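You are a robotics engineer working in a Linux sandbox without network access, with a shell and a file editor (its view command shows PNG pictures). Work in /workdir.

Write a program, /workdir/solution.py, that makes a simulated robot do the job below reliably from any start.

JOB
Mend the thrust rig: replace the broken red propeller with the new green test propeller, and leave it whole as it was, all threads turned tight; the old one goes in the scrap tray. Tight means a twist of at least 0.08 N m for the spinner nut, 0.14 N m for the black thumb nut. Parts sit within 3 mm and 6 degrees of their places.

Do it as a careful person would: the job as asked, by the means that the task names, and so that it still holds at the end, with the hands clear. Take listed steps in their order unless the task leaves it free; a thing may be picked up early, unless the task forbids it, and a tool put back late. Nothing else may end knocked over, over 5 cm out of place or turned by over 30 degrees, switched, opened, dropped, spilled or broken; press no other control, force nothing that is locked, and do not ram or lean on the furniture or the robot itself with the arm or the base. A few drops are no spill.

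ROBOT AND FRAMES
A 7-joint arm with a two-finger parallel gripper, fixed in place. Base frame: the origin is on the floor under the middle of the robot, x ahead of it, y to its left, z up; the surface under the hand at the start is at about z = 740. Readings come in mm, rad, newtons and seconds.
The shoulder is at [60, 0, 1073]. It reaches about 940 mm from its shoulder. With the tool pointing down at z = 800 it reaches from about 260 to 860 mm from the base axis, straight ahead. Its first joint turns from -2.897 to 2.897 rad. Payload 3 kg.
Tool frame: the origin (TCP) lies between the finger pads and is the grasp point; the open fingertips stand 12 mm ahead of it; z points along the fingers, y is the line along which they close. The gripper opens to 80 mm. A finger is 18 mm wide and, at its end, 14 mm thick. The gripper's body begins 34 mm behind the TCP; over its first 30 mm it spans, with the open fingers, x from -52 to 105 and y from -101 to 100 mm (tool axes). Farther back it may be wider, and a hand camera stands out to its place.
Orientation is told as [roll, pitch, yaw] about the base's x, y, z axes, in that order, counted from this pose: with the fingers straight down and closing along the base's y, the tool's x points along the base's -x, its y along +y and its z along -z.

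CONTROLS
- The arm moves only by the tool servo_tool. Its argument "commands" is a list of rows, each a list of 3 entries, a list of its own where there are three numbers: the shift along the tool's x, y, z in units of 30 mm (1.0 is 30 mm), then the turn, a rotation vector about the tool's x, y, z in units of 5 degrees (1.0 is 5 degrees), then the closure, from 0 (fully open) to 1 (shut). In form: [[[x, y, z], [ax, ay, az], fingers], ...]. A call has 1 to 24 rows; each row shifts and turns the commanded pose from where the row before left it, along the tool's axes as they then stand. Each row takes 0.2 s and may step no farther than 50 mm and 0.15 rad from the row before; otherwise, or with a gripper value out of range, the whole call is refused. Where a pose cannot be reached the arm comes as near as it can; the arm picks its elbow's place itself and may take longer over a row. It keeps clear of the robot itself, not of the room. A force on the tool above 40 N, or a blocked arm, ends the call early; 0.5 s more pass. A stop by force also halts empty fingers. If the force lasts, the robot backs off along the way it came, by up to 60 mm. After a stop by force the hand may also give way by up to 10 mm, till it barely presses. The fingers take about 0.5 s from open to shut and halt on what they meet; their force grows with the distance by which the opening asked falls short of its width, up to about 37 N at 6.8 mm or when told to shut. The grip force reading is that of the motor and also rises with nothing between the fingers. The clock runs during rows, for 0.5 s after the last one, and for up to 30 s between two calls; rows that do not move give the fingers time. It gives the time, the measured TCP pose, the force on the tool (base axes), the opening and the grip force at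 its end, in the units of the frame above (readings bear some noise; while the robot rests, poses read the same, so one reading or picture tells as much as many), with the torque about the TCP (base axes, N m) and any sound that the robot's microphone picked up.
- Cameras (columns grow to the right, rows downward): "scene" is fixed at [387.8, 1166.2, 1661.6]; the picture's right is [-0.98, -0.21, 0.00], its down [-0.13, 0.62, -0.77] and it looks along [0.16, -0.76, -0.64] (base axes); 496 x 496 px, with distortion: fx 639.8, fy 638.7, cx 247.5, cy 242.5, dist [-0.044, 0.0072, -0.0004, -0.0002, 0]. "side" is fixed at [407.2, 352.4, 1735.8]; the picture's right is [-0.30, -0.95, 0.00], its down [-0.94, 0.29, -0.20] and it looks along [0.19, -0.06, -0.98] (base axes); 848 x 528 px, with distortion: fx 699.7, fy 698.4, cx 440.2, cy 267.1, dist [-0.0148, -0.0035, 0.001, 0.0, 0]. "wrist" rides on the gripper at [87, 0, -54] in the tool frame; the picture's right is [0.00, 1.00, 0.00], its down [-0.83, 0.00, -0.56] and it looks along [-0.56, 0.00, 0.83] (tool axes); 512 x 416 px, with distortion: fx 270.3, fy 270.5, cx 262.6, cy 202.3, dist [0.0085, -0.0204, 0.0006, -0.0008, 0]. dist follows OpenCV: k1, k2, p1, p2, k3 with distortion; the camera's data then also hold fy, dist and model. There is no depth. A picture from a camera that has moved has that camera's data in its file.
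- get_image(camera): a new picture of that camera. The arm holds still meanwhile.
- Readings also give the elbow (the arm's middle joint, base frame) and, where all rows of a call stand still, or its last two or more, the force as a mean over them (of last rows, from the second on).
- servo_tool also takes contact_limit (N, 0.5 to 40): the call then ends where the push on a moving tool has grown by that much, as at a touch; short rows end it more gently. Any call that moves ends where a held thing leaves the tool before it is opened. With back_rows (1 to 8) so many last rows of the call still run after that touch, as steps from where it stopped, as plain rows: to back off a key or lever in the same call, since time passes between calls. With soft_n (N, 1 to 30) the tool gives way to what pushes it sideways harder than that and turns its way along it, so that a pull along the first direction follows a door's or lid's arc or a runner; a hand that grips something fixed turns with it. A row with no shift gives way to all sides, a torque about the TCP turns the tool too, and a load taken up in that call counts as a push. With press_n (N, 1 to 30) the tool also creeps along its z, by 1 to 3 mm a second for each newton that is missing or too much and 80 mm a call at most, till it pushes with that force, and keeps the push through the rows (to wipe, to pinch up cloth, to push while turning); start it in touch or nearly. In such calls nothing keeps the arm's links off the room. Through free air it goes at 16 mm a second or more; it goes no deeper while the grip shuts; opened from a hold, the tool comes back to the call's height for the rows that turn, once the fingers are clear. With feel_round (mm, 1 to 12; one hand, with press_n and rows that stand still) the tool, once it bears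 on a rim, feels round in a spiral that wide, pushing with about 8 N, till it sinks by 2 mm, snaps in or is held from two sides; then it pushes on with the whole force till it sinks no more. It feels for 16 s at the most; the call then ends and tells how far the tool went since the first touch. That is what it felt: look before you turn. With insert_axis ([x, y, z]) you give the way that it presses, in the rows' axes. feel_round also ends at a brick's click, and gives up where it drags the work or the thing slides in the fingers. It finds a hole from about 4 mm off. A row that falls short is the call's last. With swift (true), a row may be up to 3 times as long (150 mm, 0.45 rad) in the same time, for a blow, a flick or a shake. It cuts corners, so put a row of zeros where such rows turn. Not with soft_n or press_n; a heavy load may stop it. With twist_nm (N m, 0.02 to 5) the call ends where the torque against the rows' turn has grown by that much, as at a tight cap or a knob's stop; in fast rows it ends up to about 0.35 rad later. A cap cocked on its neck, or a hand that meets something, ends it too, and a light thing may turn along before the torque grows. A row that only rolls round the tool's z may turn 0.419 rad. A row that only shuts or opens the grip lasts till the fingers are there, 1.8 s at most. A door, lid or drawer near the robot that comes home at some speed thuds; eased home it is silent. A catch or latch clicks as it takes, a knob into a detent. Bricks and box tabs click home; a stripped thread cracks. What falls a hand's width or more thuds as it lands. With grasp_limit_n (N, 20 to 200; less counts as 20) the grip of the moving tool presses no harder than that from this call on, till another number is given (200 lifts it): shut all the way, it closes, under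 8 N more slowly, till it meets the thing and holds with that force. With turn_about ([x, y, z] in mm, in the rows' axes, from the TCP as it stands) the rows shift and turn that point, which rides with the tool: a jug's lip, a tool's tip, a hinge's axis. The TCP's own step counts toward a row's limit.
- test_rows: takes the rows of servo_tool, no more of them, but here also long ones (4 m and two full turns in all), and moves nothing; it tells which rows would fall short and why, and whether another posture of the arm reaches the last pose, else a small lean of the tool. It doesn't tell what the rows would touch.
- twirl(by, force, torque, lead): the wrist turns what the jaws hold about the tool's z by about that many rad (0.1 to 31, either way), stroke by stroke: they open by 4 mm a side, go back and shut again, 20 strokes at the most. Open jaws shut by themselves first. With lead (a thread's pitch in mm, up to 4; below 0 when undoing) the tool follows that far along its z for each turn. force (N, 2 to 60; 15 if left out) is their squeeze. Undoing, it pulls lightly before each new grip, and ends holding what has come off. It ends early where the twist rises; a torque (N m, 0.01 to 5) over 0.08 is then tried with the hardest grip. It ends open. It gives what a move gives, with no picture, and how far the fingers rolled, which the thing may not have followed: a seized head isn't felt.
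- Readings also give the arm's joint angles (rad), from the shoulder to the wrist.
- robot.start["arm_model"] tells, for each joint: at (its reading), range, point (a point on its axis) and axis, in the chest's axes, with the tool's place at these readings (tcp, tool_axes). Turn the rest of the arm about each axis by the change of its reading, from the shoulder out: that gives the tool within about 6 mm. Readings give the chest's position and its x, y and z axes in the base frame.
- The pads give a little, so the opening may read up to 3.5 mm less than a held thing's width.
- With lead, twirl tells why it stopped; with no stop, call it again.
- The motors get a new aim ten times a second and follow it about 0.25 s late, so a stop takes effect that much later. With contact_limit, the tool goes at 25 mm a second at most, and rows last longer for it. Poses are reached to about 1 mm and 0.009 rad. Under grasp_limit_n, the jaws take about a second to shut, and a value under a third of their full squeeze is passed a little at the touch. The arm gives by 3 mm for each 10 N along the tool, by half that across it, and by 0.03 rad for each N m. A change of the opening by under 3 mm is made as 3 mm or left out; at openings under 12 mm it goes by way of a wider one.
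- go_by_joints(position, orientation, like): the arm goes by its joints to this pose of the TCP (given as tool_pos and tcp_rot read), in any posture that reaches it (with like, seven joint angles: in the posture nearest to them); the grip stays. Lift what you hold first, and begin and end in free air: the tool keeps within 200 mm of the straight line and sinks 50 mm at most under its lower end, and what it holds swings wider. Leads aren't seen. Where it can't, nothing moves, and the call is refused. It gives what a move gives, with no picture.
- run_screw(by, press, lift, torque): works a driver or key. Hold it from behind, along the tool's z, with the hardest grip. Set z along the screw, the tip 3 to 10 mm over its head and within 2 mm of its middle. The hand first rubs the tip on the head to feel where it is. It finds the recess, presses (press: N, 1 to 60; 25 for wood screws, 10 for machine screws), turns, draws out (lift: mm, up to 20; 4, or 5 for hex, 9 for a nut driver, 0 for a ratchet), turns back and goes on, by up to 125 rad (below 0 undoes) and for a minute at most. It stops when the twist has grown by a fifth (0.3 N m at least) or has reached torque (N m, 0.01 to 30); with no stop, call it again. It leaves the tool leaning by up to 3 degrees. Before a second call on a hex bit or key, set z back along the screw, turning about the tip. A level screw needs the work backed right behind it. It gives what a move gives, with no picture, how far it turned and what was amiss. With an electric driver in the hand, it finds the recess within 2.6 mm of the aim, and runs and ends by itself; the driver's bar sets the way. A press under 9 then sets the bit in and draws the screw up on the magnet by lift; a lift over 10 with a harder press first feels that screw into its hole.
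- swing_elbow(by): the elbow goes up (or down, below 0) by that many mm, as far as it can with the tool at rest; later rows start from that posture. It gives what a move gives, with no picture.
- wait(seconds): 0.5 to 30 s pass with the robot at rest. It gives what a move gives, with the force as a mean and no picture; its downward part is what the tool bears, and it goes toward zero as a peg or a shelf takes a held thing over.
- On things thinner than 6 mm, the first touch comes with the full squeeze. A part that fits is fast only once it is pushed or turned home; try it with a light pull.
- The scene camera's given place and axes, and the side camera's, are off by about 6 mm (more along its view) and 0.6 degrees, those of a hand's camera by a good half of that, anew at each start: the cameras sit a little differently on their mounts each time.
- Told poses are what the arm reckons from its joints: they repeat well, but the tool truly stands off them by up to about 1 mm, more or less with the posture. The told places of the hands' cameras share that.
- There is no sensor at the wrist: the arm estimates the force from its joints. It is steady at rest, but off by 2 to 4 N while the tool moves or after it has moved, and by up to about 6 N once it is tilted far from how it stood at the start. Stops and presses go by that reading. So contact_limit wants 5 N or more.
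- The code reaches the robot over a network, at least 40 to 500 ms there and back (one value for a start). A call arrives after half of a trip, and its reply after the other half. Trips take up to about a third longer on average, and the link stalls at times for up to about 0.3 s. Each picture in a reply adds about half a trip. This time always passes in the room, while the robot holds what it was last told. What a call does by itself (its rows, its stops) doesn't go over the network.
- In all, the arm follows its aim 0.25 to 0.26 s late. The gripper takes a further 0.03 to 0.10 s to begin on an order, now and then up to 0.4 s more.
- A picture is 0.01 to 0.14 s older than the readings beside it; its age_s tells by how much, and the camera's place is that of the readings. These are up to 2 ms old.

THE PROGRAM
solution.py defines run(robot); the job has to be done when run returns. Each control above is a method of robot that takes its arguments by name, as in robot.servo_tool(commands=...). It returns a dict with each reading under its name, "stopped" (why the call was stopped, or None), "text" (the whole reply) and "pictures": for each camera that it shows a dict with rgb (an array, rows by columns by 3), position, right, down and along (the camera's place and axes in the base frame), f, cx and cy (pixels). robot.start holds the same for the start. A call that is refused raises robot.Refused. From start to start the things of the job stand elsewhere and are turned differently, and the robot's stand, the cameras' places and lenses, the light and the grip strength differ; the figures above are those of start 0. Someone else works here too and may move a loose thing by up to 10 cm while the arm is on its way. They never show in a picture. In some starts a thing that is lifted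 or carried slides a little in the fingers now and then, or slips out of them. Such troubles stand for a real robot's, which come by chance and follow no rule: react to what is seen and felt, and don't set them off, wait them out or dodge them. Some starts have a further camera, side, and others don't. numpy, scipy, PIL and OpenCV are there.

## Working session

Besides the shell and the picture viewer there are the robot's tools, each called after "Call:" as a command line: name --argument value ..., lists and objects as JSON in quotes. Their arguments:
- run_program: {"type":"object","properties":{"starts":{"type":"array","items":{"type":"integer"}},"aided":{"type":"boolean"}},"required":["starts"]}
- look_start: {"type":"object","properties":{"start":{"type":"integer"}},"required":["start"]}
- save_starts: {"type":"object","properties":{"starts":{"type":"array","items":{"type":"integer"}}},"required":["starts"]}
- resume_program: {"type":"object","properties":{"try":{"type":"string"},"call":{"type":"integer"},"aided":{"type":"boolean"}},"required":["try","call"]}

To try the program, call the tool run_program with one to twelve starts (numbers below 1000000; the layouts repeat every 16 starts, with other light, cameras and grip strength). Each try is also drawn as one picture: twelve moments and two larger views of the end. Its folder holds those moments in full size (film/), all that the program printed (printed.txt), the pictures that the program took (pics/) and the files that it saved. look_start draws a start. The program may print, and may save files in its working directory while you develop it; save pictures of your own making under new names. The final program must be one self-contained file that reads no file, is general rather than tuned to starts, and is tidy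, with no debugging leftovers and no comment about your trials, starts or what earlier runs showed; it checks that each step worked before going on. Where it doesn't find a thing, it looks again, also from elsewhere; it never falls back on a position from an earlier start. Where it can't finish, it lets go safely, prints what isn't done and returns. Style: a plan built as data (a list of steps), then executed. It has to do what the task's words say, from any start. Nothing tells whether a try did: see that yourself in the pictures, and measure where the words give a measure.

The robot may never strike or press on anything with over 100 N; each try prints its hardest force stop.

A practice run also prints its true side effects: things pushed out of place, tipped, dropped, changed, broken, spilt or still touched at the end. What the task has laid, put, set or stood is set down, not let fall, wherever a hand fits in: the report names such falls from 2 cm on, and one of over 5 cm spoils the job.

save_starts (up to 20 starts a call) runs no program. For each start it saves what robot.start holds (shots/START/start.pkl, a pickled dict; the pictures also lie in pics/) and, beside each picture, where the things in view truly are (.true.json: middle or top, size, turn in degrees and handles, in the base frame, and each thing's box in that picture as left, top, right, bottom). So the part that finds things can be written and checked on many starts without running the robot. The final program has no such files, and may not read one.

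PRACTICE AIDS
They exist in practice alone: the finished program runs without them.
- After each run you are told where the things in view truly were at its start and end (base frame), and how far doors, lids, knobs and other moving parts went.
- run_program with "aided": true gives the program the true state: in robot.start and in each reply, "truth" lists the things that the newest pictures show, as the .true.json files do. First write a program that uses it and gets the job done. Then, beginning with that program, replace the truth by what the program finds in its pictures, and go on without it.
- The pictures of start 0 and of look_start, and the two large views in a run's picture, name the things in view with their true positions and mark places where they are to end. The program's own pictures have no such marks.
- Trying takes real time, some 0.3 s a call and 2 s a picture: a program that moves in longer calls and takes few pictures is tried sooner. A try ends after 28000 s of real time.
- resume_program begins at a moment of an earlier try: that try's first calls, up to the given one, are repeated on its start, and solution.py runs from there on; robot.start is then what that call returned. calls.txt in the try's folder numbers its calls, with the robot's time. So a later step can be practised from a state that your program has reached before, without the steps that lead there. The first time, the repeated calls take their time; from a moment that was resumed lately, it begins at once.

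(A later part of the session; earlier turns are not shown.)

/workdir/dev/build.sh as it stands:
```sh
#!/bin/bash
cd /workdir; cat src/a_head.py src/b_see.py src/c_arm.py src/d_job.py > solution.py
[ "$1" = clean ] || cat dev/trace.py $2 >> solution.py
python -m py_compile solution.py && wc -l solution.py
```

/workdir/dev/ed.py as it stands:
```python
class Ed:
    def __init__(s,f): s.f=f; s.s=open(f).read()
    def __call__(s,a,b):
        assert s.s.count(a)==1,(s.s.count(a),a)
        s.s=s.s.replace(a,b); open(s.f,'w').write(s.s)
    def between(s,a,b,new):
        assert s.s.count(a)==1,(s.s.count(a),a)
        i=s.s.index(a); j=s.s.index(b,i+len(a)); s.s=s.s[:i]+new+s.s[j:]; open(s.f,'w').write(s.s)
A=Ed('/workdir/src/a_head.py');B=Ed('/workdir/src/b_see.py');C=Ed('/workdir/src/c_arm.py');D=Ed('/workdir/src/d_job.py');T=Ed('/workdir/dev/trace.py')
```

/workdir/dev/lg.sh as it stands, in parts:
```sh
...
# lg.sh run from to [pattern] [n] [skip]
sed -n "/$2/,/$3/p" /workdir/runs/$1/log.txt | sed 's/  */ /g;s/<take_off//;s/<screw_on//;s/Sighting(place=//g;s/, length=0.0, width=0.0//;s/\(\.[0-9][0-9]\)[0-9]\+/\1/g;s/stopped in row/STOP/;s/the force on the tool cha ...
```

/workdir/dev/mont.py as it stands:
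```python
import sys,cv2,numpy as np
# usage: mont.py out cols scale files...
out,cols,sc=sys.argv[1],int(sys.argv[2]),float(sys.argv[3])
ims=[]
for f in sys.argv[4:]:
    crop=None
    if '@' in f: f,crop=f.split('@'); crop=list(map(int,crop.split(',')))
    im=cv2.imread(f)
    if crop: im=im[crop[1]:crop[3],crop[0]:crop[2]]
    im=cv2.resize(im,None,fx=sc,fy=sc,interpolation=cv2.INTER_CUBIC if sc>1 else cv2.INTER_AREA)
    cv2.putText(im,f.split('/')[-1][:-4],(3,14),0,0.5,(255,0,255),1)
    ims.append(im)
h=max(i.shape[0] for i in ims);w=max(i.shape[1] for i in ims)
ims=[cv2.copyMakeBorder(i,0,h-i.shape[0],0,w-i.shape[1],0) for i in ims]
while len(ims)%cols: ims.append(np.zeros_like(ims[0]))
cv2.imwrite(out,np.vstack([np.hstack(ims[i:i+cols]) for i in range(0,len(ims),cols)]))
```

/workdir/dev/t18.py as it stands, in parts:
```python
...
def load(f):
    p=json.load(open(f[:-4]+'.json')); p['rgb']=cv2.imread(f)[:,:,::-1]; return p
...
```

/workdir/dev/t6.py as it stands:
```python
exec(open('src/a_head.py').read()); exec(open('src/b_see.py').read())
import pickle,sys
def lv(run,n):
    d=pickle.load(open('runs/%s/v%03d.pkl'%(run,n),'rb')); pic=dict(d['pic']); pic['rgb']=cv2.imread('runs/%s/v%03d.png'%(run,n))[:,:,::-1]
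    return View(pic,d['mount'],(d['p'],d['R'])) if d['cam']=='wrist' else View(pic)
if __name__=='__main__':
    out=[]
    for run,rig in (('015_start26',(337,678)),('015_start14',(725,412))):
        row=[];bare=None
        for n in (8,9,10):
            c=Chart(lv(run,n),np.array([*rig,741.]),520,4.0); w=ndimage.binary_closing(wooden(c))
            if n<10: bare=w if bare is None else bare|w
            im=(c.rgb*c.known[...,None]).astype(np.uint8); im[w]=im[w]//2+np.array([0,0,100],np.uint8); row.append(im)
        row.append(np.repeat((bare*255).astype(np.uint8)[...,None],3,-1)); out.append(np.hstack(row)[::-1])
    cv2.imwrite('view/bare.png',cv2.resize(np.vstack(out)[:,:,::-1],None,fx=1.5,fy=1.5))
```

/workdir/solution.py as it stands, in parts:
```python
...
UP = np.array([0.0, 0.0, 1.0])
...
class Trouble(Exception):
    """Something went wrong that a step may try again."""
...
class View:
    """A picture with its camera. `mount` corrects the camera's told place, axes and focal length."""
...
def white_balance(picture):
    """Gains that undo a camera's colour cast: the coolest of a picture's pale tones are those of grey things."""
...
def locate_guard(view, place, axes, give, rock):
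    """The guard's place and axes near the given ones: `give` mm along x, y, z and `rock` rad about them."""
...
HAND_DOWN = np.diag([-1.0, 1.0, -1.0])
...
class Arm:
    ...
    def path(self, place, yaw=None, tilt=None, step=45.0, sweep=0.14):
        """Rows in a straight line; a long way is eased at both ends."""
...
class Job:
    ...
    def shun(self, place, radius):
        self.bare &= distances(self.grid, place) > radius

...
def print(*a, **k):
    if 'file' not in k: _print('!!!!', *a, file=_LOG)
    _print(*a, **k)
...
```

Call:
run_program --starts '[401,402,403,404,405,406,407,408,409,410,411,412]'

```text
start 401: the program ran to its end; ended at 1192 s after 651 calls; force stops 0; side effects: none; picture: runs/050_start401/film.png
truly, at the start (base frame, mm): green test propeller middle [681.0, 66.0, 762.0], turned -111.0 degrees; propeller guard middle [675.0, 412.0, 850.0], turned -90.0 degrees; spinner nut middle [675.0, 412.0, 826.0], turned -90.0 degrees; black thumb nut middle [675.0, 330.0, 850.0], turned -90.0 degrees; black thumb nut middle [675.0, 494.0, 850.0], turned -90.0 degrees; broken red propeller middle [684.0, 418.0, 811.0], turned -145.0 degrees; scrap tray top [579.0, 241.0, 744.0], turned -177.0 degrees
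truly, at the end (base frame, mm): green test propeller middle [676.0, 412.0, 811.0], turned -144.0 degrees; propeller guard middle [675.0, 412.0, 850.0], turned -90.0 degrees; spinner nut middle [675.0, 412.0, 826.0], turned -27.0 degrees; black thumb nut middle [675.0, 330.0, 850.0], turned 162.0 degrees; black thumb nut middle [675.0, 494.0, 850.0], turned -163.0 degrees; broken red propeller middle [592.0, 232.0, 748.0], turned 179.0 degrees; scrap tray top [579.0, 241.0, 744.0], turned -177.0 degrees; scrap tray middle [579.0, 241.0, 755.0], turned -177.0 degrees; propeller peg middle [681.0, 66.0, 753.0], turned -111.0 degrees
The rig is mended.

start 402: the program ran to its end; ended at 1336 s after 685 calls; force stops 0; side effects: none; picture: runs/050_start402/film.png
truly, at the start (base frame, mm): green test propeller middle [630.0, 231.0, 762.0], turned -81.0 degrees; propeller guard middle [725.0, 412.0, 850.0], turned -90.0 degrees; spinner nut middle [725.0, 412.0, 826.0], turned -90.0 degrees; black thumb nut middle [725.0, 330.0, 850.0], turned -90.0 degrees; black thumb nut middle [725.0, 494.0, 850.0], turned -90.0 degrees; broken red propeller middle [734.0, 418.0, 811.0], turned -145.0 degrees; scrap tray top [790.0, 90.0, 744.0], turned -90.0 degrees; propeller peg middle [630.0, 231.0, 753.0], turned -81.0 degrees
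truly, at the end (base frame, mm): green test propeller middle [725.0, 412.0, 811.0], turned -74.0 degrees; propeller guard middle [725.0, 412.0, 850.0], turned -90.0 degrees; spinner nut middle [725.0, 412.0, 826.0], turned -32.0 degrees; black thumb nut middle [725.0, 330.0, 850.0], turned 154.0 degrees; black thumb nut middle [725.0, 494.0, 850.0], turned -82.0 degrees; broken red propeller middle [780.0, 80.0, 748.0], turned 88.0 degrees; scrap tray top [790.0, 90.0, 744.0], turned -90.0 degrees; propeller peg middle [630.0, 231.0, 753.0], turned -81.0 degrees
put the guard on its posts: the guard did not come to stand
put the guard on its posts: the guard did not come to stand
put the guard on its posts: the guard did not come to stand
put the guard on its posts: stopped in row 13: the held thing left the tool; the commanded pose is now the measured one
The rig is mended.

start 403: the program ran to its end; ended at 1325 s after 746 calls; force stops 0; side effects: none; picture: runs/050_start403/film.png
truly, at the start (base frame, mm): green test propeller middle [508.0, 259.0, 762.0], turned -116.0 degrees; propeller guard middle [675.0, 462.0, 850.0], turned -90.0 degrees; spinner nut middle [675.0, 462.0, 826.0], turned -90.0 degrees; black thumb nut middle [675.0, 380.0, 850.0], turned -90.0 degrees; black thumb nut middle [675.0, 544.0, 850.0], turned -90.0 degrees; broken red propeller middle [684.0, 468.0, 811.0], turned -145.0 degrees; scrap tray top [740.0, 140.0, 744.0], turned -90.0 degrees
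truly, at the end (base frame, mm): green test propeller middle [675.0, 462.0, 811.0], turned -144.0 degrees; propeller guard middle [674.0, 462.0, 850.0], turned -90.0 degrees; spinner nut middle [675.0, 462.0, 826.0], turned -61.0 degrees; black thumb nut middle [675.0, 380.0, 850.0], turned -179.0 degrees; black thumb nut middle [675.0, 544.0, 850.0], turned -59.0 degrees; broken red propeller middle [729.0, 151.0, 748.0], turned -93.0 degrees; scrap tray top [740.0, 140.0, 744.0], turned -90.0 degrees; propeller peg middle [508.0, 259.0, 753.0], turned -116.0 degrees; scrap tray middle [740.0, 140.0, 755.0], turned -90.0 degrees
take off the near thumb nut: stopped in row 24: the held thing left the tool; the commanded pose is now the measured one
put the green propeller on the shaft: stopped in row 24: the held thing left the tool; the commanded pose is now the measured one
The rig is mended.

start 404: the program ran to its end; ended at 1189 s after 647 calls; force stops 0; side effects: none; picture: runs/050_start404/film.png
truly, at the start (base frame, mm): green test propeller middle [528.0, 253.0, 762.0], turned -72.0 degrees; propeller guard middle [675.0, 462.0, 850.0], turned -90.0 degrees; spinner nut middle [675.0, 462.0, 826.0], turned -90.0 degrees; black thumb nut middle [675.0, 380.0, 850.0], turned -90.0 degrees; black thumb nut middle [675.0, 544.0, 850.0], turned -90.0 degrees; broken red propeller middle [684.0, 468.0, 811.0], turned -145.0 degrees; scrap tray top [740.0, 140.0, 744.0], turned -90.0 degrees
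truly, at the end (base frame, mm): green test propeller middle [675.0, 463.0, 811.0], turned -144.0 degrees; propeller guard middle [676.0, 462.0, 850.0], turned -90.0 degrees; spinner nut middle [675.0, 462.0, 826.0], turned -12.0 degrees; black thumb nut middle [675.0, 380.0, 850.0], turned 174.0 degrees; black thumb nut middle [675.0, 544.0, 850.0], turned -49.0 degrees; broken red propeller middle [731.0, 154.0, 748.0], turned -92.0 degrees; scrap tray top [740.0, 140.0, 744.0], turned -90.0 degrees; propeller peg middle [528.0, 253.0, 753.0], turned -72.0 degrees; scrap tray middle [740.0, 140.0, 755.0], turned -90.0 degrees
The rig is mended.

start 405: the program ran to its end; ended at 1195 s after 665 calls; force stops 0; side effects: none; picture: runs/050_start405/film.png
truly, at the start (base frame, mm): green test propeller middle [650.0, 120.0, 762.0], turned -92.0 degrees; propeller guard middle [725.0, 412.0, 850.0], turned -90.0 degrees; spinner nut middle [725.0, 412.0, 826.0], turned -90.0 degrees; black thumb nut middle [725.0, 330.0, 850.0], turned -90.0 degrees; black thumb nut middle [725.0, 494.0, 850.0], turned -90.0 degrees; broken red propeller middle [734.0, 418.0, 811.0], turned -145.0 degrees; scrap tray top [790.0, 90.0, 744.0], turned -90.0 degrees
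truly, at the end (base frame, mm): green test propeller middle [725.0, 412.0, 811.0], turned -144.0 degrees; propeller guard middle [724.0, 411.0, 850.0], turned -90.0 degrees; spinner nut middle [725.0, 412.0, 826.0], turned -6.0 degrees; black thumb nut middle [725.0, 330.0, 850.0], turned -138.0 degrees; black thumb nut middle [725.0, 494.0, 850.0], turned -19.0 degrees; broken red propeller middle [783.0, 80.0, 748.0], turned 88.0 degrees; scrap tray top [790.0, 90.0, 744.0], turned -90.0 degrees; propeller peg middle [650.0, 120.0, 753.0], turned -92.0 degrees
The rig is mended.

start 406: the program ran to its end; ended at 1261 s after 650 calls; force stops 0; side effects: none; picture: runs/050_start406/film.png
truly, at the start (base frame, mm): green test propeller middle [661.0, 73.0, 762.0], turned -91.0 degrees; propeller guard middle [725.0, 412.0, 850.0], turned -90.0 degrees; spinner nut middle [725.0, 412.0, 826.0], turned -90.0 degrees; black thumb nut middle [725.0, 330.0, 850.0], turned -90.0 degrees; black thumb nut middle [725.0, 494.0, 850.0], turned -90.0 degrees; broken red propeller middle [734.0, 418.0, 811.0], turned -145.0 degrees; scrap tray top [790.0, 90.0, 744.0], turned -90.0 degrees
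truly, at the end (base frame, mm): green test propeller middle [725.0, 412.0, 811.0], turned -145.0 degrees; propeller guard middle [725.0, 412.0, 850.0], turned -90.0 degrees; spinner nut middle [725.0, 412.0, 826.0], turned -5.0 degrees; black thumb nut middle [725.0, 330.0, 850.0], turned -143.0 degrees; black thumb nut middle [725.0, 494.0, 850.0], turned -27.0 degrees; broken red propeller middle [783.0, 103.0, 748.0], turned -88.0 degrees; scrap tray top [790.0, 90.0, 744.0], turned -90.0 degrees; propeller peg middle [661.0, 73.0, 753.0], turned -91.0 degrees
The rig is mended.

start 407: the program ran to its end; ended at 1296 s after 685 calls; force stops 0; side effects: none; picture: runs/050_start407/film.png
truly, at the start (base frame, mm): green test propeller middle [595.0, 191.0, 762.0], turned -122.0 degrees; propeller guard middle [675.0, 462.0, 850.0], turned -90.0 degrees; spinner nut middle [675.0, 462.0, 826.0], turned -90.0 degrees; black thumb nut middle [675.0, 380.0, 850.0], turned -90.0 degrees; black thumb nut middle [675.0, 544.0, 850.0], turned -90.0 degrees; broken red propeller middle [684.0, 468.0, 811.0], turned -145.0 degrees; scrap tray top [729.0, 216.0, 744.0], turned -102.0 degrees; propeller peg middle [595.0, 191.0, 753.0], turned -122.0 degrees
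truly, at the end (base frame, mm): green test propeller middle [675.0, 463.0, 811.0], turned -145.0 degrees; propeller guard middle [675.0, 462.0, 850.0], turned -90.0 degrees; spinner nut middle [675.0, 462.0, 826.0], turned 30.0 degrees; black thumb nut middle [675.0, 380.0, 850.0], turned 148.0 degrees; black thumb nut middle [675.0, 544.0, 850.0], turned -55.0 degrees; broken red propeller middle [722.0, 230.0, 748.0], turned -100.0 degrees; scrap tray top [729.0, 216.0, 744.0], turned -102.0 degrees; propeller peg middle [595.0, 191.0, 753.0], turned -122.0 degrees; scrap tray middle [729.0, 216.0, 755.0], turned -102.0 degrees
put the green propeller on the shaft: stopped in row 20: the held thing left the tool; the commanded pose is now the measured one
The rig is mended.

start 408: the program ran to its end; ended at 1418 s after 644 calls; force stops 0; side effects: none; picture: runs/050_start408/film.png
truly, at the start (base frame, mm): green test propeller middle [593.0, 330.0, 762.0], turned -79.0 degrees; propeller guard middle [433.0, 592.0, 850.0], turned -45.0 degrees; spinner nut middle [433.0, 592.0, 826.0], turned -45.0 degrees; black thumb nut middle [491.0, 534.0, 850.0], turned -45.0 degrees; black thumb nut middle [375.0, 650.0, 850.0], turned -45.0 degrees; broken red propeller middle [435.0, 603.0, 811.0], turned -100.0 degrees; scrap tray top [707.0, 410.0, 744.0], turned -45.0 degrees
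truly, at the end (base frame, mm): green test propeller middle [433.0, 592.0, 811.0], turned -99.0 degrees; propeller guard middle [433.0, 592.0, 850.0], turned -45.0 degrees; spinner nut middle [433.0, 592.0, 826.0], turned 46.0 degrees; black thumb nut middle [491.0, 534.0, 850.0], turned -175.0 degrees; black thumb nut middle [375.0, 650.0, 850.0], turned -137.0 degrees; broken red propeller middle [709.0, 395.0, 748.0], turned 136.0 degrees; scrap tray top [707.0, 410.0, 744.0], turned -45.0 degrees; propeller peg middle [593.0, 330.0, 753.0], turned -79.0 degrees; timer battery middle [219.0, 700.0, 751.0], turned -37.0 degrees
The rig is mended.

start 409: the program ran to its end; ended at 1240 s after 636 calls; force stops 0; side effects: none; picture: runs/050_start409/film.png
truly, at the start (base frame, mm): green test propeller middle [499.0, 103.0, 762.0], turned -96.0 degrees; propeller guard middle [625.0, 362.0, 850.0], turned -90.0 degrees; spinner nut middle [625.0, 362.0, 826.0], turned -90.0 degrees; black thumb nut middle [625.0, 280.0, 850.0], turned -90.0 degrees; black thumb nut middle [625.0, 444.0, 850.0], turned -90.0 degrees; broken red propeller middle [634.0, 368.0, 811.0], turned -145.0 degrees; scrap tray top [690.0, 40.0, 744.0], turned -90.0 degrees; propeller peg middle [499.0, 103.0, 753.0], turned -96.0 degrees; scrap tray middle [690.0, 40.0, 755.0], turned -90.0 degrees
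truly, at the end (base frame, mm): green test propeller middle [625.0, 362.0, 811.0], turned -144.0 degrees; propeller guard middle [624.0, 362.0, 850.0], turned -90.0 degrees; spinner nut middle [625.0, 362.0, 826.0], turned 11.0 degrees; black thumb nut middle [625.0, 280.0, 850.0], turned 147.0 degrees; black thumb nut middle [625.0, 444.0, 850.0], turned 177.0 degrees; broken red propeller middle [681.0, 29.0, 748.0], turned 88.0 degrees; scrap tray top [690.0, 40.0, 744.0], turned -90.0 degrees; propeller peg middle [499.0, 103.0, 753.0], turned -96.0 degrees; scrap tray middle [690.0, 40.0, 755.0], turned -90.0 degrees
The rig is mended.

start 410: the program ran to its end; ended at 1449 s after 737 calls; force stops 0; side effects: none; picture: runs/050_start410/film.png
truly, at the start (base frame, mm): green test propeller middle [334.0, 398.0, 762.0], turned -70.0 degrees; propeller guard middle [292.0, 663.0, 850.0], turned -45.0 degrees; spinner nut middle [292.0, 663.0, 826.0], turned -45.0 degrees; black thumb nut middle [350.0, 605.0, 850.0], turned -45.0 degrees; black thumb nut middle [234.0, 721.0, 850.0], turned -45.0 degrees; broken red propeller middle [294.0, 674.0, 811.0], turned -100.0 degrees; scrap tray top [566.0, 481.0, 744.0], turned -45.0 degrees; propeller peg middle [334.0, 398.0, 753.0], turned -70.0 degrees
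truly, at the end (base frame, mm): green test propeller middle [292.0, 663.0, 811.0], turned -101.0 degrees; propeller guard middle [291.0, 663.0, 850.0], turned -45.0 degrees; spinner nut middle [292.0, 663.0, 826.0], turned 18.0 degrees; black thumb nut middle [350.0, 605.0, 850.0], turned -165.0 degrees; black thumb nut middle [234.0, 721.0, 850.0], turned -65.0 degrees; broken red propeller middle [552.0, 482.0, 748.0], turned -44.0 degrees; scrap tray top [566.0, 481.0, 744.0], turned -45.0 degrees; propeller peg middle [334.0, 398.0, 753.0], turned -70.0 degrees
put the green propeller on the shaft: stopped in row 24: the held thing left the tool; the commanded pose is now the measured one
screw the far thumb nut on tight: stopped in row 4: the force on the tool changed by as much as was asked; the commanded pose now lies on the row's line, as far along as the tool got
The rig is mended.

start 411: the program ran to its end; ended at 1529 s after 821 calls; force stops 0; side effects: none; picture: runs/050_start411/film.png
truly, at the start (base frame, mm): green test propeller middle [522.0, 187.0, 762.0], turned -116.0 degrees; propeller guard middle [625.0, 412.0, 850.0], turned -90.0 degrees; spinner nut middle [625.0, 412.0, 826.0], turned -90.0 degrees; black thumb nut middle [625.0, 330.0, 850.0], turned -90.0 degrees; black thumb nut middle [625.0, 494.0, 850.0], turned -90.0 degrees; broken red propeller middle [634.0, 418.0, 811.0], turned -145.0 degrees; scrap tray top [690.0, 90.0, 744.0], turned -90.0 degrees; propeller peg middle [522.0, 187.0, 753.0], turned -116.0 degrees; scrap tray middle [690.0, 90.0, 755.0], turned -90.0 degrees
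truly, at the end (base frame, mm): green test propeller middle [625.0, 412.0, 811.0], turned -144.0 degrees; propeller guard middle [626.0, 411.0, 850.0], turned -90.0 degrees; spinner nut middle [625.0, 412.0, 826.0], turned -49.0 degrees; black thumb nut middle [625.0, 330.0, 850.0], turned 151.0 degrees; black thumb nut middle [625.0, 494.0, 850.0], turned -174.0 degrees; broken red propeller middle [684.0, 102.0, 748.0], turned -104.0 degrees; scrap tray top [690.0, 90.0, 744.0], turned -90.0 degrees; propeller peg middle [522.0, 187.0, 753.0], turned -116.0 degrees; scrap tray middle [690.0, 90.0, 755.0], turned -90.0 degrees
screw the spinner nut on tight: the spinner nut is not where it was seen
screw the spinner nut on tight: stopped in row 7: the held thing left the tool; the commanded pose is now the measured one
screw the near thumb nut on tight: stopped in row 8: the held thing left the tool; the commanded pose is now the measured one
The rig is mended.

start 412: the program ran to its end; ended at 1322 s after 742 calls; force stops 0; side effects: none; picture: runs/050_start412/film.png
truly, at the start (base frame, mm): green test propeller middle [573.0, 35.0, 762.0], turned -60.0 degrees; propeller guard middle [675.0, 362.0, 850.0], turned -90.0 degrees; spinner nut middle [675.0, 362.0, 826.0], turned -90.0 degrees; black thumb nut middle [675.0, 280.0, 850.0], turned -90.0 degrees; black thumb nut middle [675.0, 444.0, 850.0], turned -90.0 degrees; broken red propeller middle [684.0, 368.0, 811.0], turned -145.0 degrees; scrap tray top [740.0, 40.0, 744.0], turned -90.0 degrees; propeller peg middle [573.0, 35.0, 753.0], turned -60.0 degrees
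truly, at the end (base frame, mm): green test propeller middle [675.0, 362.0, 811.0], turned 36.0 degrees; propeller guard middle [675.0, 362.0, 850.0], turned -90.0 degrees; spinner nut middle [675.0, 362.0, 826.0], turned 2.0 degrees; black thumb nut middle [675.0, 280.0, 850.0], turned 113.0 degrees; black thumb nut middle [675.0, 444.0, 850.0], turned 126.0 degrees; broken red propeller middle [729.0, 51.0, 748.0], turned -88.0 degrees; scrap tray top [740.0, 40.0, 744.0], turned -90.0 degrees; propeller peg middle [573.0, 35.0, 753.0], turned -60.0 degrees
take off the near thumb nut: the near thumb nut slipped from the fingers
put the guard on its posts: stopped in row 4: the held thing left the tool; the commanded pose is now the measured one
put the guard on its posts: stopped in row 19: the held thing left the tool; the commanded pose is now the measured one
The rig is mended.
```

```bash
cd /workdir; L=runs/050_start402/log.txt; n=$(grep -n "#### put the guard on" $L | head -1 | cut -d: -f1); sed -n "$((n)),$((n+135))p" $L | grep -v "travel<\|settle<\|square_elbow" | cut -c1-250 | sed 's/stopped in row/STOP/; s/the force on the tool changed by as much as was asked.*//; s/ q[-0-9.,]* / /'
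```

```text
#### put the guard on its posts t=793
 408  797.1 v071 look<look_at<confirm wrist 
            = find_guard Sighting(place=([500.34, 578.37, 743.9 ]), yaw=1.5707963267948966, score=0.7595416903495789, length=0.0, width=0.0, tilt=([0., 0., 0.]))
            = roomiest (([500.34, 578.37, 759.9 ]), (1.5707963267948966), ([0., 0., 0.]))
 411  803.4 v072 look<pick_guard<hold wrist 
            = find_guard Sighting(place=([500.34, 578.37, 743.9 ]), yaw=1.5707963267948966, score=0.7739841938018799, length=0.0, width=0.0, tilt=([0., 0., 0.]))
            = locate_guard (([500.06, 577.91, 740.58]), ([[ 0., -1., -0.],       [ 1.,  0.,  0.],       [-0., -0.,  1.]]), (0.7904411764705882))
 412  805.6 grip_top<pick_guard<hold  [500.2 577.4 783.3] y1.57 [-0.3  0.1] F [ 0.7 -1.2 -1.2] Tz -0.03 op 34.0 g 0.1 
 413  807.5 creep<grip_top<pick_guard conta=12 [500.5 577.6 759.4] y1.57 [-0.2  0.1] F [-0.6 -0.5 -0.5] Tz -0.09 op 34.0 g 0.0 
 416  811.8 grip<shut_on<grip_top grasp=200 [500.  578.  759.3] y1.57 [-0.  -0.1] F [ 0.4  0.1 -0.6] Tz -0.02 op 17.3 g 37.7 
 417  811.8 v073 look<pick_guard<hold wrist 
 418  814.8 lift<pick_guard<hold conta=18 [499.7 577.8 779. ] y1.56 [-0.  -0.1] F [ 1.6 -0.5 -1.7] Tz -0.15 op 17.3 g 38.2 
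 419  814.8 v074 look<pick_guard<hold wrist 
 420  820.7 carry<mount_guard  [642.6 411.8 871.8] y1.56 [ 0.1 -0.1] F [ 0.6 -3.3 -1.6] Tz 0.04 op 16.9 g 38.1 
 421  823.0 carry<mount_guard  [725.  411.5 887. ] y1.57 [-0.  -0.1] F [ 0.4  0.2 -0.7] Tz 0.00 op 16.9 g 37.9 
 422  823.0 v075 look<mount_guard wrist 
            = locate_guard (([725.  , 410.17, 868.51]), ([[ 0.  , -1.  ,  0.01],       [ 0.95, -0.  , -0.31],       [ 0.31,  0.01,  0.95]]), (0.21323529411764705))
            = roomiest (([501.19, 579.94, 759.3 ]), (1.5702487819426805), ([0., 0., 0.]))
 423  829.0 carry<lower_onto<set_aside  [540.6 490.9 777.7] y1.57 [-0.1 -0.1] F [ 1.8 -2.1 -1.3] Tz -0.11 op 16.9 g 37.8 
 424  831.2 carry<lower_onto<set_aside  [501.  579.5 778. ] y1.57 [ 0.  -0.1] F [ 0.2 -1.5 -1.1] Tz -0.05 op 16.9 g 37.9 
 425  834.0 touch<lower_onto<set_aside conta=5 [501.4 579.6 772.7] y1.57 [ 0.  -0.2] F [0.6 0.1 0.1] Tz -0.02 op 16.9 g 37.3 STOP 11: 
 426  835.1 touch<lower_onto<set_aside  [501.3 579.5 772.6] y1.57 [ 0.1 -0.2] F [0.8 0.6 2.5] Tz 0.02 op 16.9 g 37.9 
 427  836.0 touch<lower_onto<set_aside  [501.4 579.7 772.6] y1.57 [ 0.1 -0.2] F [1.2 1.3 0.3] Tz 0.00 op 16.9 g 37.7 
            = touch 772.6
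!!!! put the guard on its posts: the guard did not come to stand
 428  836.0 v076 look wrist 
 429  838.0 recover conta=20 [500.5 579.3 791.7] y1.57 [ 0.  -0.1] F [ 1.1 -0.1 -2.6] Tz -0.06 op 16.9 g 38.4 
 430  843.6 carry<mount_guard  [614.  411.8 850. ] y1.57 [ 0. -0.] F [ 1.9 -1.  -0.7] Tz 0.00 op 16.9 g 38.3 
 431  846.7 carry<mount_guard  [725.1 410.8 888. ] y1.57 [ 0.  -0.1] F [ 1.  -1.8 -1.7] Tz -0.06 op 16.9 g 37.6 
 432  846.7 v077 look<mount_guard wrist 
            = locate_guard (([724.78, 409.87, 869.07]), ([[-0.01, -1.  ,  0.  ],       [ 0.95, -0.01, -0.31],       [ 0.31,  0.  ,  0.95]]), (0.22058823529411764))
            = free_spot [545.19  71.85 740.9 ]
            = roomiest (([545.19,  71.94, 759.3 ]), (1.5702487819426805), ([0., 0., 0.]))
 433  852.8 carry<lower_onto<set_aside  [566.5 305.8 812.3] y1.57 [-0.2  0.1] F [ 0.  -0.2 -1.8] Tz -0.11 op 16.9 g 38.0 
 434  857.5 carry<lower_onto<set_aside  [544.7  73.9 776.9] y1.57 [-0.1  0. ] F [ 1.7  1.4 -0.4] Tz -0.18 op 16.9 g 38.2 
 435  860.1 touch<lower_onto<set_aside conta=5 [545.2  73.9 772.7] y1.57 [-0.1  0. ] F [-0.2  0.3  0.3] Tz 0.04 op 16.9 g 38.1 STOP 9: 
 436  861.2 touch<lower_onto<set_aside  [544.5  73.1 772.7] y1.57 [-0.1 -0.1] F [-2.2 -0.2  7.6] Tz 0.04 op 16.9 g 37.8 
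 437  862.1 touch<lower_onto<set_aside  [544.5  73.1 772.7] y1.56 [-0.1  0. ] F [-0.8  0.   3.8] Tz 0.05 op 16.9 g 38.5 
            = touch 772.7
!!!! put the guard on its posts: the guard did not come to stand
 438  862.1 v078 look wrist 
 439  863.9 recover conta=20 [544.   74.1 792.4] y1.57 [-0.1  0.1] F [ 1.8  0.4 -2. ] Tz -0.15 op 16.9 g 38.2 
 440  869.5 carry<mount_guard  [572.5 378.9 811.1] y1.57 [ 0.1 -0.2] F [ 1.4 -1.1 -1.9] Tz -0.12 op 16.9 g 38.0 
 441  874.0 carry<mount_guard  [725.1 410.5 887.1] y1.57 [ 0.1 -0.1] F [2.3 0.5 0. ] Tz -0.03 op 16.9 g 38.4 
 442  874.0 v079 look<mount_guard wrist 
            = locate_guard (([724.71, 409.17, 868.13]), ([[-0.  , -1.  , -0.  ],       [ 0.95, -0.  , -0.31],       [ 0.31, -0.  ,  0.95]]), (0.20955882352941177))
            = free_spot [441.19 111.85 740.9 ]
            = roomiest (([441.19, 111.94, 759.3 ]), (1.5702487819426805), ([0., 0., 0.]))
 443  880.1 carry<lower_onto<set_aside  [530.5 311.3 812.4] y1.57 [-0.1  0.1] F [ 0.6 -0.9 -1.1] Tz -0.05 op 16.9 g 37.9 
 444  885.0 carry<lower_onto<set_aside  [441.3 111.8 812.5] y1.57 [-0.2  0.1] F [ 0.3 -0.1 -1.3] Tz -0.19 op 16.9 g 38.0 
 445  887.5 creep<lower_onto<set_aside conta=12 [440.8 111.5 773.6] y1.57 [-0.2  0. ] F [ 2.2 -0.4 -0.5] Tz -0.01 op 16.9 g 37.8 
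 446  889.2 touch<lower_onto<set_aside conta=5 [441.  111.9 772.7] y1.57 [-0.2  0. ] F [ 1.7 -1.  -0.9] Tz 0.02 op 16.9 g 38.0 STOP 5: 
 447  890.3 touch<lower_onto<set_aside  [441.2 111.9 772.7] y1.57 [-0.2  0. ] F [ 1.7 -0.5  2.5] Tz -0.13 op 16.9 g 38.6 
 448  891.2 touch<lower_onto<set_aside  [441.1 111.8 772.7] y1.57 [-0.2  0. ] F [ 1.2 -0.8 -0.8] Tz -0.05 op 16.9 g 38.2 
            = touch 772.7
!!!! put the guard on its posts: the guard did not come to stand
 449  891.2 v080 look wrist 
 450  893.2 recover conta=20 [441.2 111.7 791.8] y1.57 [-0.2  0.1] F [ 1.  -1.1 -0.8] Tz -0.17 op 16.9 g 38.1 
 451  898.8 carry<mount_guard  [561.2 386.8 813.5] y1.58 [ 0.1 -0.1] F [ 0.8 -2.3 -2.7] Tz -0.04 op 16.9 g 38.1 
 452  902.0 carry<mount_guard  [654.7 412.2 884.8] y1.58 [ 0.1 -0.1] F [ 0.2 -2.1 -1.2] Tz -0.16 op 0.0 g 29.5 STOP 13: the held thing left the tool; the commanded pose is now the measured one
!!!! put the guard on its posts: STOP 13: the held thing left the tool; the commanded pose is now the measured one
 453  902.0 v081 look wrist 
 454  903.7 recover  [654.8 412.3 885.1] y1.58 [ 0.1 -0.1] F [ 0.3 -2.  -1.1] Tz -0.14 op 30.0 g 0.1 
 455  905.3 recover conta=20 [654.5 412.2 906.3] y1.58 [ 0.1 -0.1] F [ 0.5 -0.6 -1.6] Tz -0.18 op 30.0 g 0.1 
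 460  912.0 v082 look<look_at<confirm wrist 
            = find_guard Sighting(place=([660.07, 405.48, 743.9 ]), yaw=1.53588974175501, score=0.3394104242324829, length=0.0, width=0.0, tilt=([0., 0., 0.]))
 461  913.4 overviews<find_fallen<seek  [627.5 411.8 931.4] y-0.00 [ 0.1 -0.4] F [ 1.5 -1.1 -2.1] Tz -0.02 op 80.0 g 0.1 
 463  914.5 v083 look<overviews<find_fallen wrist 
            = find_leaning_guard Sighting(place=([652.9 , 405.87, 777.48]), yaw=1.4646152366803733, score=(0.9852941176470589), length=0.0, width=0.0, tilt=([-0.05, -0.48,  0.  ]))
            = roomiest (([645.46, 406.58, 791.63]), (-0.10618109011452326), ([-0.05, -0.48,  0.  ]))
 466  923.4 v084 look<pick_guard<hold wrist 
            = find_guard Sighting(place=([652.01, 405.86, 777.01]), yaw=1.4311699866353502, score=0.7640515565872192, length=0.0, width=0.0, tilt=([-0.05, -0.48,  0.  ]))
            = locate_guard (([653.51, 405.72, 773.96]), ([[ 0.11, -0.87, -0.47],       [ 0.99,  0.1 ,  0.04],       [ 0.01, -0.47,  0.88]]), (0.9632352941176471))
 467  925.7 grip_top<pick_guard<hold  [630.7 407.8 814.6] y-0.11 [ -2.4 -27.8] F [0.9 1.4 0.4] Tz -0.03 op 50.0 g 0.0 
 468  927.7 creep<grip_top<pick_guard conta=12 [643.6 406.8 790.8] y-0.11 [ -2.4 -27.8] F [-0.1 -0.2  0.4] Tz 0.03 op 50.0 g 0.1 
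 473  935.1 grip<shut_on<grip_top grasp=200 [644.5 407.  790.2] y-0.12 [ -2.9 -28.2] F [ 0.6 -0.2 -0.8] Tz 0.08 op 33.4 g 38.2 
 474  935.1 v085 look<pick_guard<hold wrist 
 475  938.3 lift<pick_guard<hold conta=18 [645.2 405.7 810.9] y-0.12 [ -3.  -28.2] F [ 0.7  0.4 -0.2] Tz -0.10 op 33.4 g 38.4 
 476  938.3 v086 look<pick_guard<hold wrist 
 477  944.2 carry<mount_guard  [724.1 412.5 932.6] y0.00 [ 0.3 -0.3] F [-0.3 -0.3 -0.4] Tz -0.05 op 33.4 g 37.6 
 478  944.2 v087 look<mount_guard wrist 
            = locate_guard (([724.12, 412.79, 913.75]), ([[-0.01, -1.  , -0.01],       [ 1.  , -0.01, -0.01],       [ 0.01, -0.01,  1.  ]]), (0.6654411764705882))
 479  947.8 creep<close_in<mount_guard conta=12 [725.4 411.1 876.1] y-0.01 [-0.5  0.4] F [ 0.2 -0.9 -0.2] Tz 0.04 op 33.4 g 37.9 
 484  953.8 v088 look<mount_guard wrist 
 485  959.7 touch<mount_guard conta=5 [725.  411.3 859. ] y-0.01 [-0.5  0. ] F [0.3 1.5 0.6] Tz 0.00 op 33.4 g 37.6 
 486  960.8 touch<mount_guard  [725.3 411.4 859. ] y-0.01 [-0.4  0. ] F [1.1 1.8 3.6] Tz -0.01 op 33.4 g 38.4 
 487  961.7 touch<mount_guard  [725.5 411.6 859. ] y-0.01 [-0.4  0. ] F [0.3 0.2 1. ] Tz -0.03 op 33.4 g 37.8 
            = touch 859.0
 488  961.7 v089 look<mount_guard wrist 
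 489  963.3 let_go<mount_guard  [724.7 410.9 857.2] y-0.02 [-0.7  0.3] F [ 0.  -1.   0.4] Tz -0.04 op 47.3 g 0.1 
 490  965.8 creep<let_go<mount_guard conta=12 [724.8 411.3 893.3] y-0.02 [-0.7  0.3] F [ 0.2 -0.2 -2.3] Tz -0.18 op 47.4 g 0.0 
 491  965.8 v090 look<mount_guard wrist 
 494  969.5 v091 look<check_guard<mount_guard wrist 
            = locate_guard (([724.7 , 411.9 , 840.06]), ([[ 0.01, -1.  ,  0.  ],       [ 1.  ,  0.01,  0.  ],       [-0.  ,  0.  ,  1.  ]]), (0.9705882352941176))
#### look over the rig with its guard t=970
 495  971.2 overviews<note_scene  [725.2 411.7 916.2] y0.56 [-0.  -0.5] F [ 0.8 -1.1 -0.6] Tz -0.09 op 80.0 g 0.1 
 497  973.7 v092 look<overviews<note_scene wrist 
 499  976.3 v093 look<overviews<note_scene wrist 
#### screw the near thumb nut on tight t=976
 501  979.1 v094 look<look_at<confirm wrist 
            = find_nuts [Sighting(place=([526.11, 304.45, 748.9 ]), yaw=-2.45091284486238, score=(1.0), length=(21.45249616838203), width=(19.407560385357264))]
 504  989.0 v095 look<look_at<come_close wrist 
            = find_nuts [Sighting(place=([526.81, 303.76, 748.9 ]), yaw=2.1588978678380784, score=(1.0), length=(27.45781050054482), width=(19.96931672766896))]
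 505  991.1 centre_nut<start_thread<screw_on  [526.9 304.6 772.9] y2.07 [-0.1  0.1] F [ 1.2 -2.  -0.7] Tz -0.01 op 44.0 g 0.0 
 506  992.8 creep<centre_nut<start_thread conta=12 [526.3 303.9 754.3] y2.07 [-0.1  0.1] F [-0.1 -0.5 -0.1] Tz -0.01 op 44.0 g 0.1 
 507  994.9 grip<shut_on<centre_nut grasp=20 [526.2 303.9 754.2] y2.07 [-0.1  0.1] F [-0.  -0.6 -0.2] Tz -0.01 op 20.2 g 17.2 
 508  997.0 centre_nut<start_thread<screw_on  [526.1 304.3 754.2] y0.49 [0.2 0.1] F [ 0.1 -0.8 -1. ] Tz -0.16 op 36.2 g 0.1 
 509  998.9 grip<shut_on<centre_nut grasp=20 [526.1 304.2 754.1] y0.50 [0.1 0.1] F [ 0.1 -0.9 -1. ] Tz -0.16 op 20.1 g 18.6 
 510 1000.0 grip<shut_on<centre_nut grasp=200 [526.1 304.2 754.1] y0.50 [0.1 0.1] F [ 0.1 -0.8 -1. ] Tz -0.16 op 19.7 g 36.5 
```

```bash
cd /workdir; R=runs/050_start402; python dev/mont.py view/a.png 3 0.9 $R/v074.png $R/v075.png $R/v076.png; grep -n "def locate_guard" -B42 -A32 src/b_see.py; L=runs/050_start410/log.txt; grep -n -B6 -A3 "^!!!! screw the far" $L | cut -c1-220
```

```text
319-    return found, (fall[each, best] > 0.1) & view.shows(lines, past_fingers=True).all(1)
320-
321-
322-def fit_guard(arrange, guess, spreads, reaches=(22, 14, 8, 4, 2, 2)):
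323-    """Adjust the numbers `guess` till the outline lies on the yellow edges.
324-
325-    arrange(numbers) gives (view, place, axes) for each picture. Returns the
326-    numbers and, for each picture, the share of the outline that matches.
327-    """
328-    outline, numbers = guard_outline(), np.array(guess, float)
329-    for reach in reaches:
330-        seen = []
331-        for view, place, axes in arrange(numbers):
332-            pixels, out = silhouette(view, place, axes, outline)
333-            seen.append((*yellow_edges(view, pixels, out, reach), out))
334-
335-        def misses(trial):
336-            return [np.sum((found - silhouette(*scene, outline)[0]) * out, 1)[good]
337-                    for scene, (found, good, out) in zip(arrange(trial), seen)]
338-
339-        for _ in range(2):
340-            miss = np.concatenate(misses(numbers))
341-            slope = np.array([np.concatenate(misses(numbers + nudge)) - miss
342-                              for nudge in np.diag(spreads) * 1e-3]).T * 1e3
343-            weighed = slope.T / (1 + (6 * miss / reach) ** 2)
344-            numbers -= spreads * np.linalg.solve(weighed @ slope + np.eye(len(numbers)),
345-                                                 weighed @ miss + (numbers - guess) / spreads)
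346-    return numbers, [np.sum(np.abs(miss) < 1) / len(outline[0]) for miss in misses(numbers)]
347-
348-
349-def calibrate(views, rough):
350-    """The hand camera's mount and the guard's place, from pictures of the guard all round."""
351-    def arrange(numbers):
352-        place = at_height(numbers, rough.place[2])
353-        return [(view.correct(numbers[3:]), place, spin(numbers[2])) for view in views]
354-
355-    guess = np.r_[rough.place[:2], rough.yaw, np.zeros(7)]
356-    spreads = np.array([20, 20, 0.2, 4, 4, 4, 0.008, 0.008, 0.008, 0.003])
357-    numbers, shares = fit_guard(arrange, guess, spreads)
358-    return numbers[3:], Sighting(at_height(numbers, rough.place[2]), numbers[2], float(np.median(shares)))
359-
360-
361:def locate_guard(view, place, axes, give, rock):
362-    """The guard's place and axes near the given ones: `give` mm along x, y, z and `rock` rad about them."""
363-    def arrange(numbers):
364-        return [(view, place + numbers[:3], turn(numbers[3:]) @ axes)]
365-
366-    numbers, shares = fit_guard(arrange, np.zeros(6), np.r_[give, rock].astype(float))
367-    return (*arrange(numbers)[0][1:], shares[0])
368-
369-
370-def find_leaning_guard(view, centre, out):
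371-    """The guard at any height over `centre`, level or on a slant that falls roughly along the bearing `out`."""
372-    tilts = [NO_TILT] + [np.cross(UP, heading(out + aside)) * slant
373-                         for slant in (0.2, 0.45, 0.7) for aside in (-0.9, 0, 0.9)]
374-    rough = [find_guard(view, centre + UP * height, 110, tilt) for height in range(3, 130, 18) for tilt in tilts]
375-    fits = [locate_guard(view, seen.place - UP * 3, turn(seen.tilt) @ spin(seen.yaw), [10, 10, 10], [0.2, 0.2, 0.2])
376-            for seen in sorted(filter(None, rough), key=lambda seen: -seen.score)[:4]]
377-    place, axes, share = max(fits, key=lambda fit: fit[2], default=(None, None, 0.0))
378-    if share < 0.18:
379-        return None
380-    yaw, tilt = yaw_and_tilt(axes @ HAND_DOWN, 0.0)
381-    return Sighting(place + UP * 3, yaw, share, tilt=tilt)
382-
383-
778- 626 1225.9 v100 look<start_thread<screw_on wrist 
779- 627 1229.5 touch<start_thread<screw_on conta=5 [233.9 720.8 868.4] y1.79 [-0.2 -0. ] F [ 0.7 -1.   1. ] Tz 0.05 op 19.1 g 42.6 q1.4,0.8,-0.1,0.1 stopped in row 12: the force on the tool changed by as much as was ask
780- 628 1230.7 touch<start_thread<screw_on  [233.9 720.8 868.4] y1.79 [-0.1 -0.1] F [ 0.4 -2.4  4.2] Tz 0.05 op 19.1 g 42.4 q1.4,0.8,-0.1,0.1 
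781- 629 1231.6 touch<start_thread<screw_on  [233.9 720.8 868.4] y1.79 [-0.1 -0.1] F [ 0.7 -1.4  2.8] Tz 0.06 op 19.1 g 42.7 q1.4,0.8,-0.1,0.1 
782-            = touch 868.4
783- 630 1233.1 creep<start_thread<screw_on conta=12 [233.9 720.8 868.2] y1.79 [-0.3 -0.2] F [ 0.6  0.5 -1.2] Tz -0.04 op 19.1 g 42.3 q1.4,0.8,-0.1,0.1 stopped in row 4: the force on the tool changed by as much as was as
784:!!!! screw the far thumb nut on tight: stopped in row 4: the force on the tool changed by as much as was asked; the commanded pose now lies on the row's line, as far along as the tool got
785- 631 1233.1 v101 look wrist 
786- 632 1235.1 recover conta=20 [233.9 720.  888.2] y1.79 [-0.3 -0.1] F [-0.6 -0.1 -0.1] Tz -0.04 op 19.1 g 42.5 q1.4,0.8,-0.1,0.1 
787-            = roomiest (([108.15, 470.79, 756.2 ]), (1.791005000012083), ([-0.,  0.,  0.]))
```

View /workdir/view/a.png

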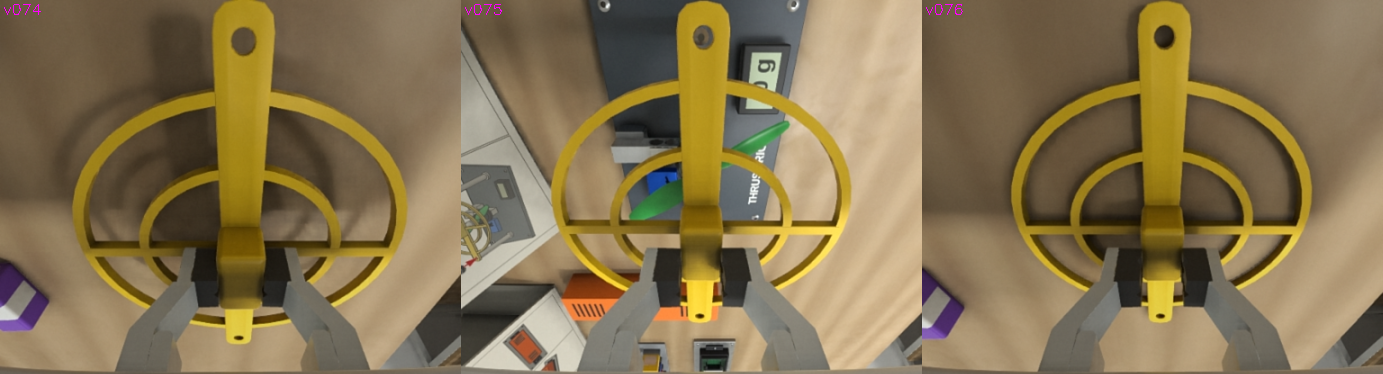

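```bash
cd /workdir; python - <<'EOF'
exec(open('dev/ed.py').read())
D('''                place, axes, share = locate_guard(view, hand + hand_axes @ place, hand_axes @ axes,
                                                  [4, 4, 4], [0.1, 0.1, 0.03])
''','''                fits = [locate_guard(view, hand + hand_axes @ place - UP * slid, hand_axes @ axes,
                                     [4, 4, 4], [0.1, 0.1, 0.03]) for slid in (0, 6, 12)]
                place, axes, share = max(fits, key=lambda fit: fit[2])
''')
D('''            self.shun(place, 20)
            raise Trouble(f'the {part.name} did not come to stand')''','''            self.shun(place, 20)
            part.sag += 5
            raise Trouble(f'the {part.name} did not come to stand')''')
D('''not (part.colour and part.sag):''','''not (part.colour and part.fell and part.sag):''')
EOF
dev/build.sh clean; cat dev/lib.py | head -30; cat > dev/t24.py <<'EOF'
import sys,time; sys.path.insert(0,'/workdir'); sys.path.insert(0,'/workdir/dev')
from solution import *
import pickle
np.set_printoptions(precision=2,suppress=True,linewidth=200)
def lv(f):
    d=pickle.load(open(f+'.pkl','rb')); pic=dict(d['pic']); rgb=cv2.imread(f+'.png')[:,:,::-1]; pic['rgb']=rgb
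    pic['rgb']=rgb*white_balance(pic)
    return View(pic,d['mount'],(d['p'],d['R'])),d
for f in sys.argv[1:]:
    v,d=lv(f)
    for slid in (0,6,12):
        t=time.time(); p,a,s=locate_guard(v,d['p']+d['R']@[0,0,18.7]-UP*slid,d['R']@HAND_DOWN,[4,4,4],[.1,.1,.03])
        print(f[-9:],slid,d['R'].T@(p-d['p']),a[:,2],round(s,2),round(time.time()-t,2))
EOF
python dev/t24.py runs/050_start402/v074 runs/050_start402/v075 runs/050_start402/v079; cat dev/slides.py | head -30
```

```text
1855 solution.py
exec(open('dev/t6.py').read().split("if __name__")[0])
import re,glob,os
np.set_printoptions(precision=2, suppress=True, linewidth=200)
def rig_of(run):
    L=open('runs/%s/log.txt'%run).read().split('\n')
    cal=[l for l in L if '= calibrate' in l][-1]
    m=re.search(r'place=\(\[([^\]]*)\]\), yaw=\(?([-\d.]+)',cal)
    return Sighting(np.array([float(x) for x in m.group(1).split(',')]),float(m.group(2)))
def truth(run,n): return pickle.load(open('runs/%s/v%03d.pkl'%(run,n),'rb'))['truth'] or []
t402/v074 0 [-0.08  0.3  18.17] [ 0. -0.  1.] 0.77 0.03
t402/v074 6 [-0.09  0.3  18.18] [ 0. -0.  1.] 0.77 0.03
t402/v074 12 [-0.09  0.3  18.18] [ 0. -0.  1.] 0.76 0.03
t402/v075 0 [ 0.98  0.15 19.8 ] [-0.01 -0.28  0.96] 0.19 0.03
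t402/v075 6 [ 0.07  0.15 31.91] [0.01 0.   1.  ] 0.79 0.03
t402/v075 12 [ 0.07  0.15 31.91] [0.01 0.   1.  ] 0.79 0.03
t402/v079 0 [ 1.39  0.41 18.87] [-0.   -0.31  0.95] 0.21 0.03
t402/v079 6 [ 0.1   0.41 32.32] [-0. -0.  1.] 0.79 0.03
t402/v079 12 [ 0.1   0.41 32.33] [-0. -0.  1.] 0.79 0.03
import pickle,glob,sys,re,numpy as np
np.set_printoptions(precision=1,suppress=True)
for run in sys.argv[1:]:
    ops={}; last=None
    for l in open(run+'/log.txt'):
        m=re.search(r' op ([0-9.]+) g ([0-9.]+)',l)
        if m: last=(float(m[1]),float(m[2]))
        m=re.match(r' *(\d+) +[0-9.]+ (v\d+) (\S+)',l)
        if m: ops[m[2]]=(last,m[3],m[1])
    prev=None
    for f in sorted(glob.glob(run+'/v*.pkl')):
        n=f[-8:-4]; d=pickle.load(open(f,'rb'))
        if n not in ops or not ops[n][0] or ops[n][0][1]<10 or ops[n][0][0]<8: prev=None; continue
        c=[t for t in d['truth'] or [] if 'centre' in t and np.linalg.norm(np.array(t['centre'])-d['p'])<22 and 'peg' not in t['name']]
        if not c: continue
        t=min(c,key=lambda t:np.linalg.norm(np.array(t['centre'])-d['p']))
        off=d['R'].T@(np.array(t['centre'])-d['p']); hy=np.degrees(np.arctan2(-d['R'][1,0],-d['R'][0,0]))
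        cur=(t['name'],off,t.get('tilt'),(t['yaw']-hy+180)%360-180,n,np.degrees(np.arccos(min(1,-d['R'][2,2]))))
        if prev and prev[0]==cur[0] and (np.linalg.norm(prev[1]-off)>2 or abs(prev[2]-cur[2])>2 or abs((prev[3]-cur[3]+180)%360-180)>3):
            print(run[5:],cur[0][:12],prev[4],'->',n,ops[n][1][:28],prev[1],'->',off,'tilt',prev[2],cur[2],'hand %.0f %.0f'%(prev[5],cur[5]),'yaw %.0f %.0f'%(prev[3],cur[3]))
        prev=cur
```

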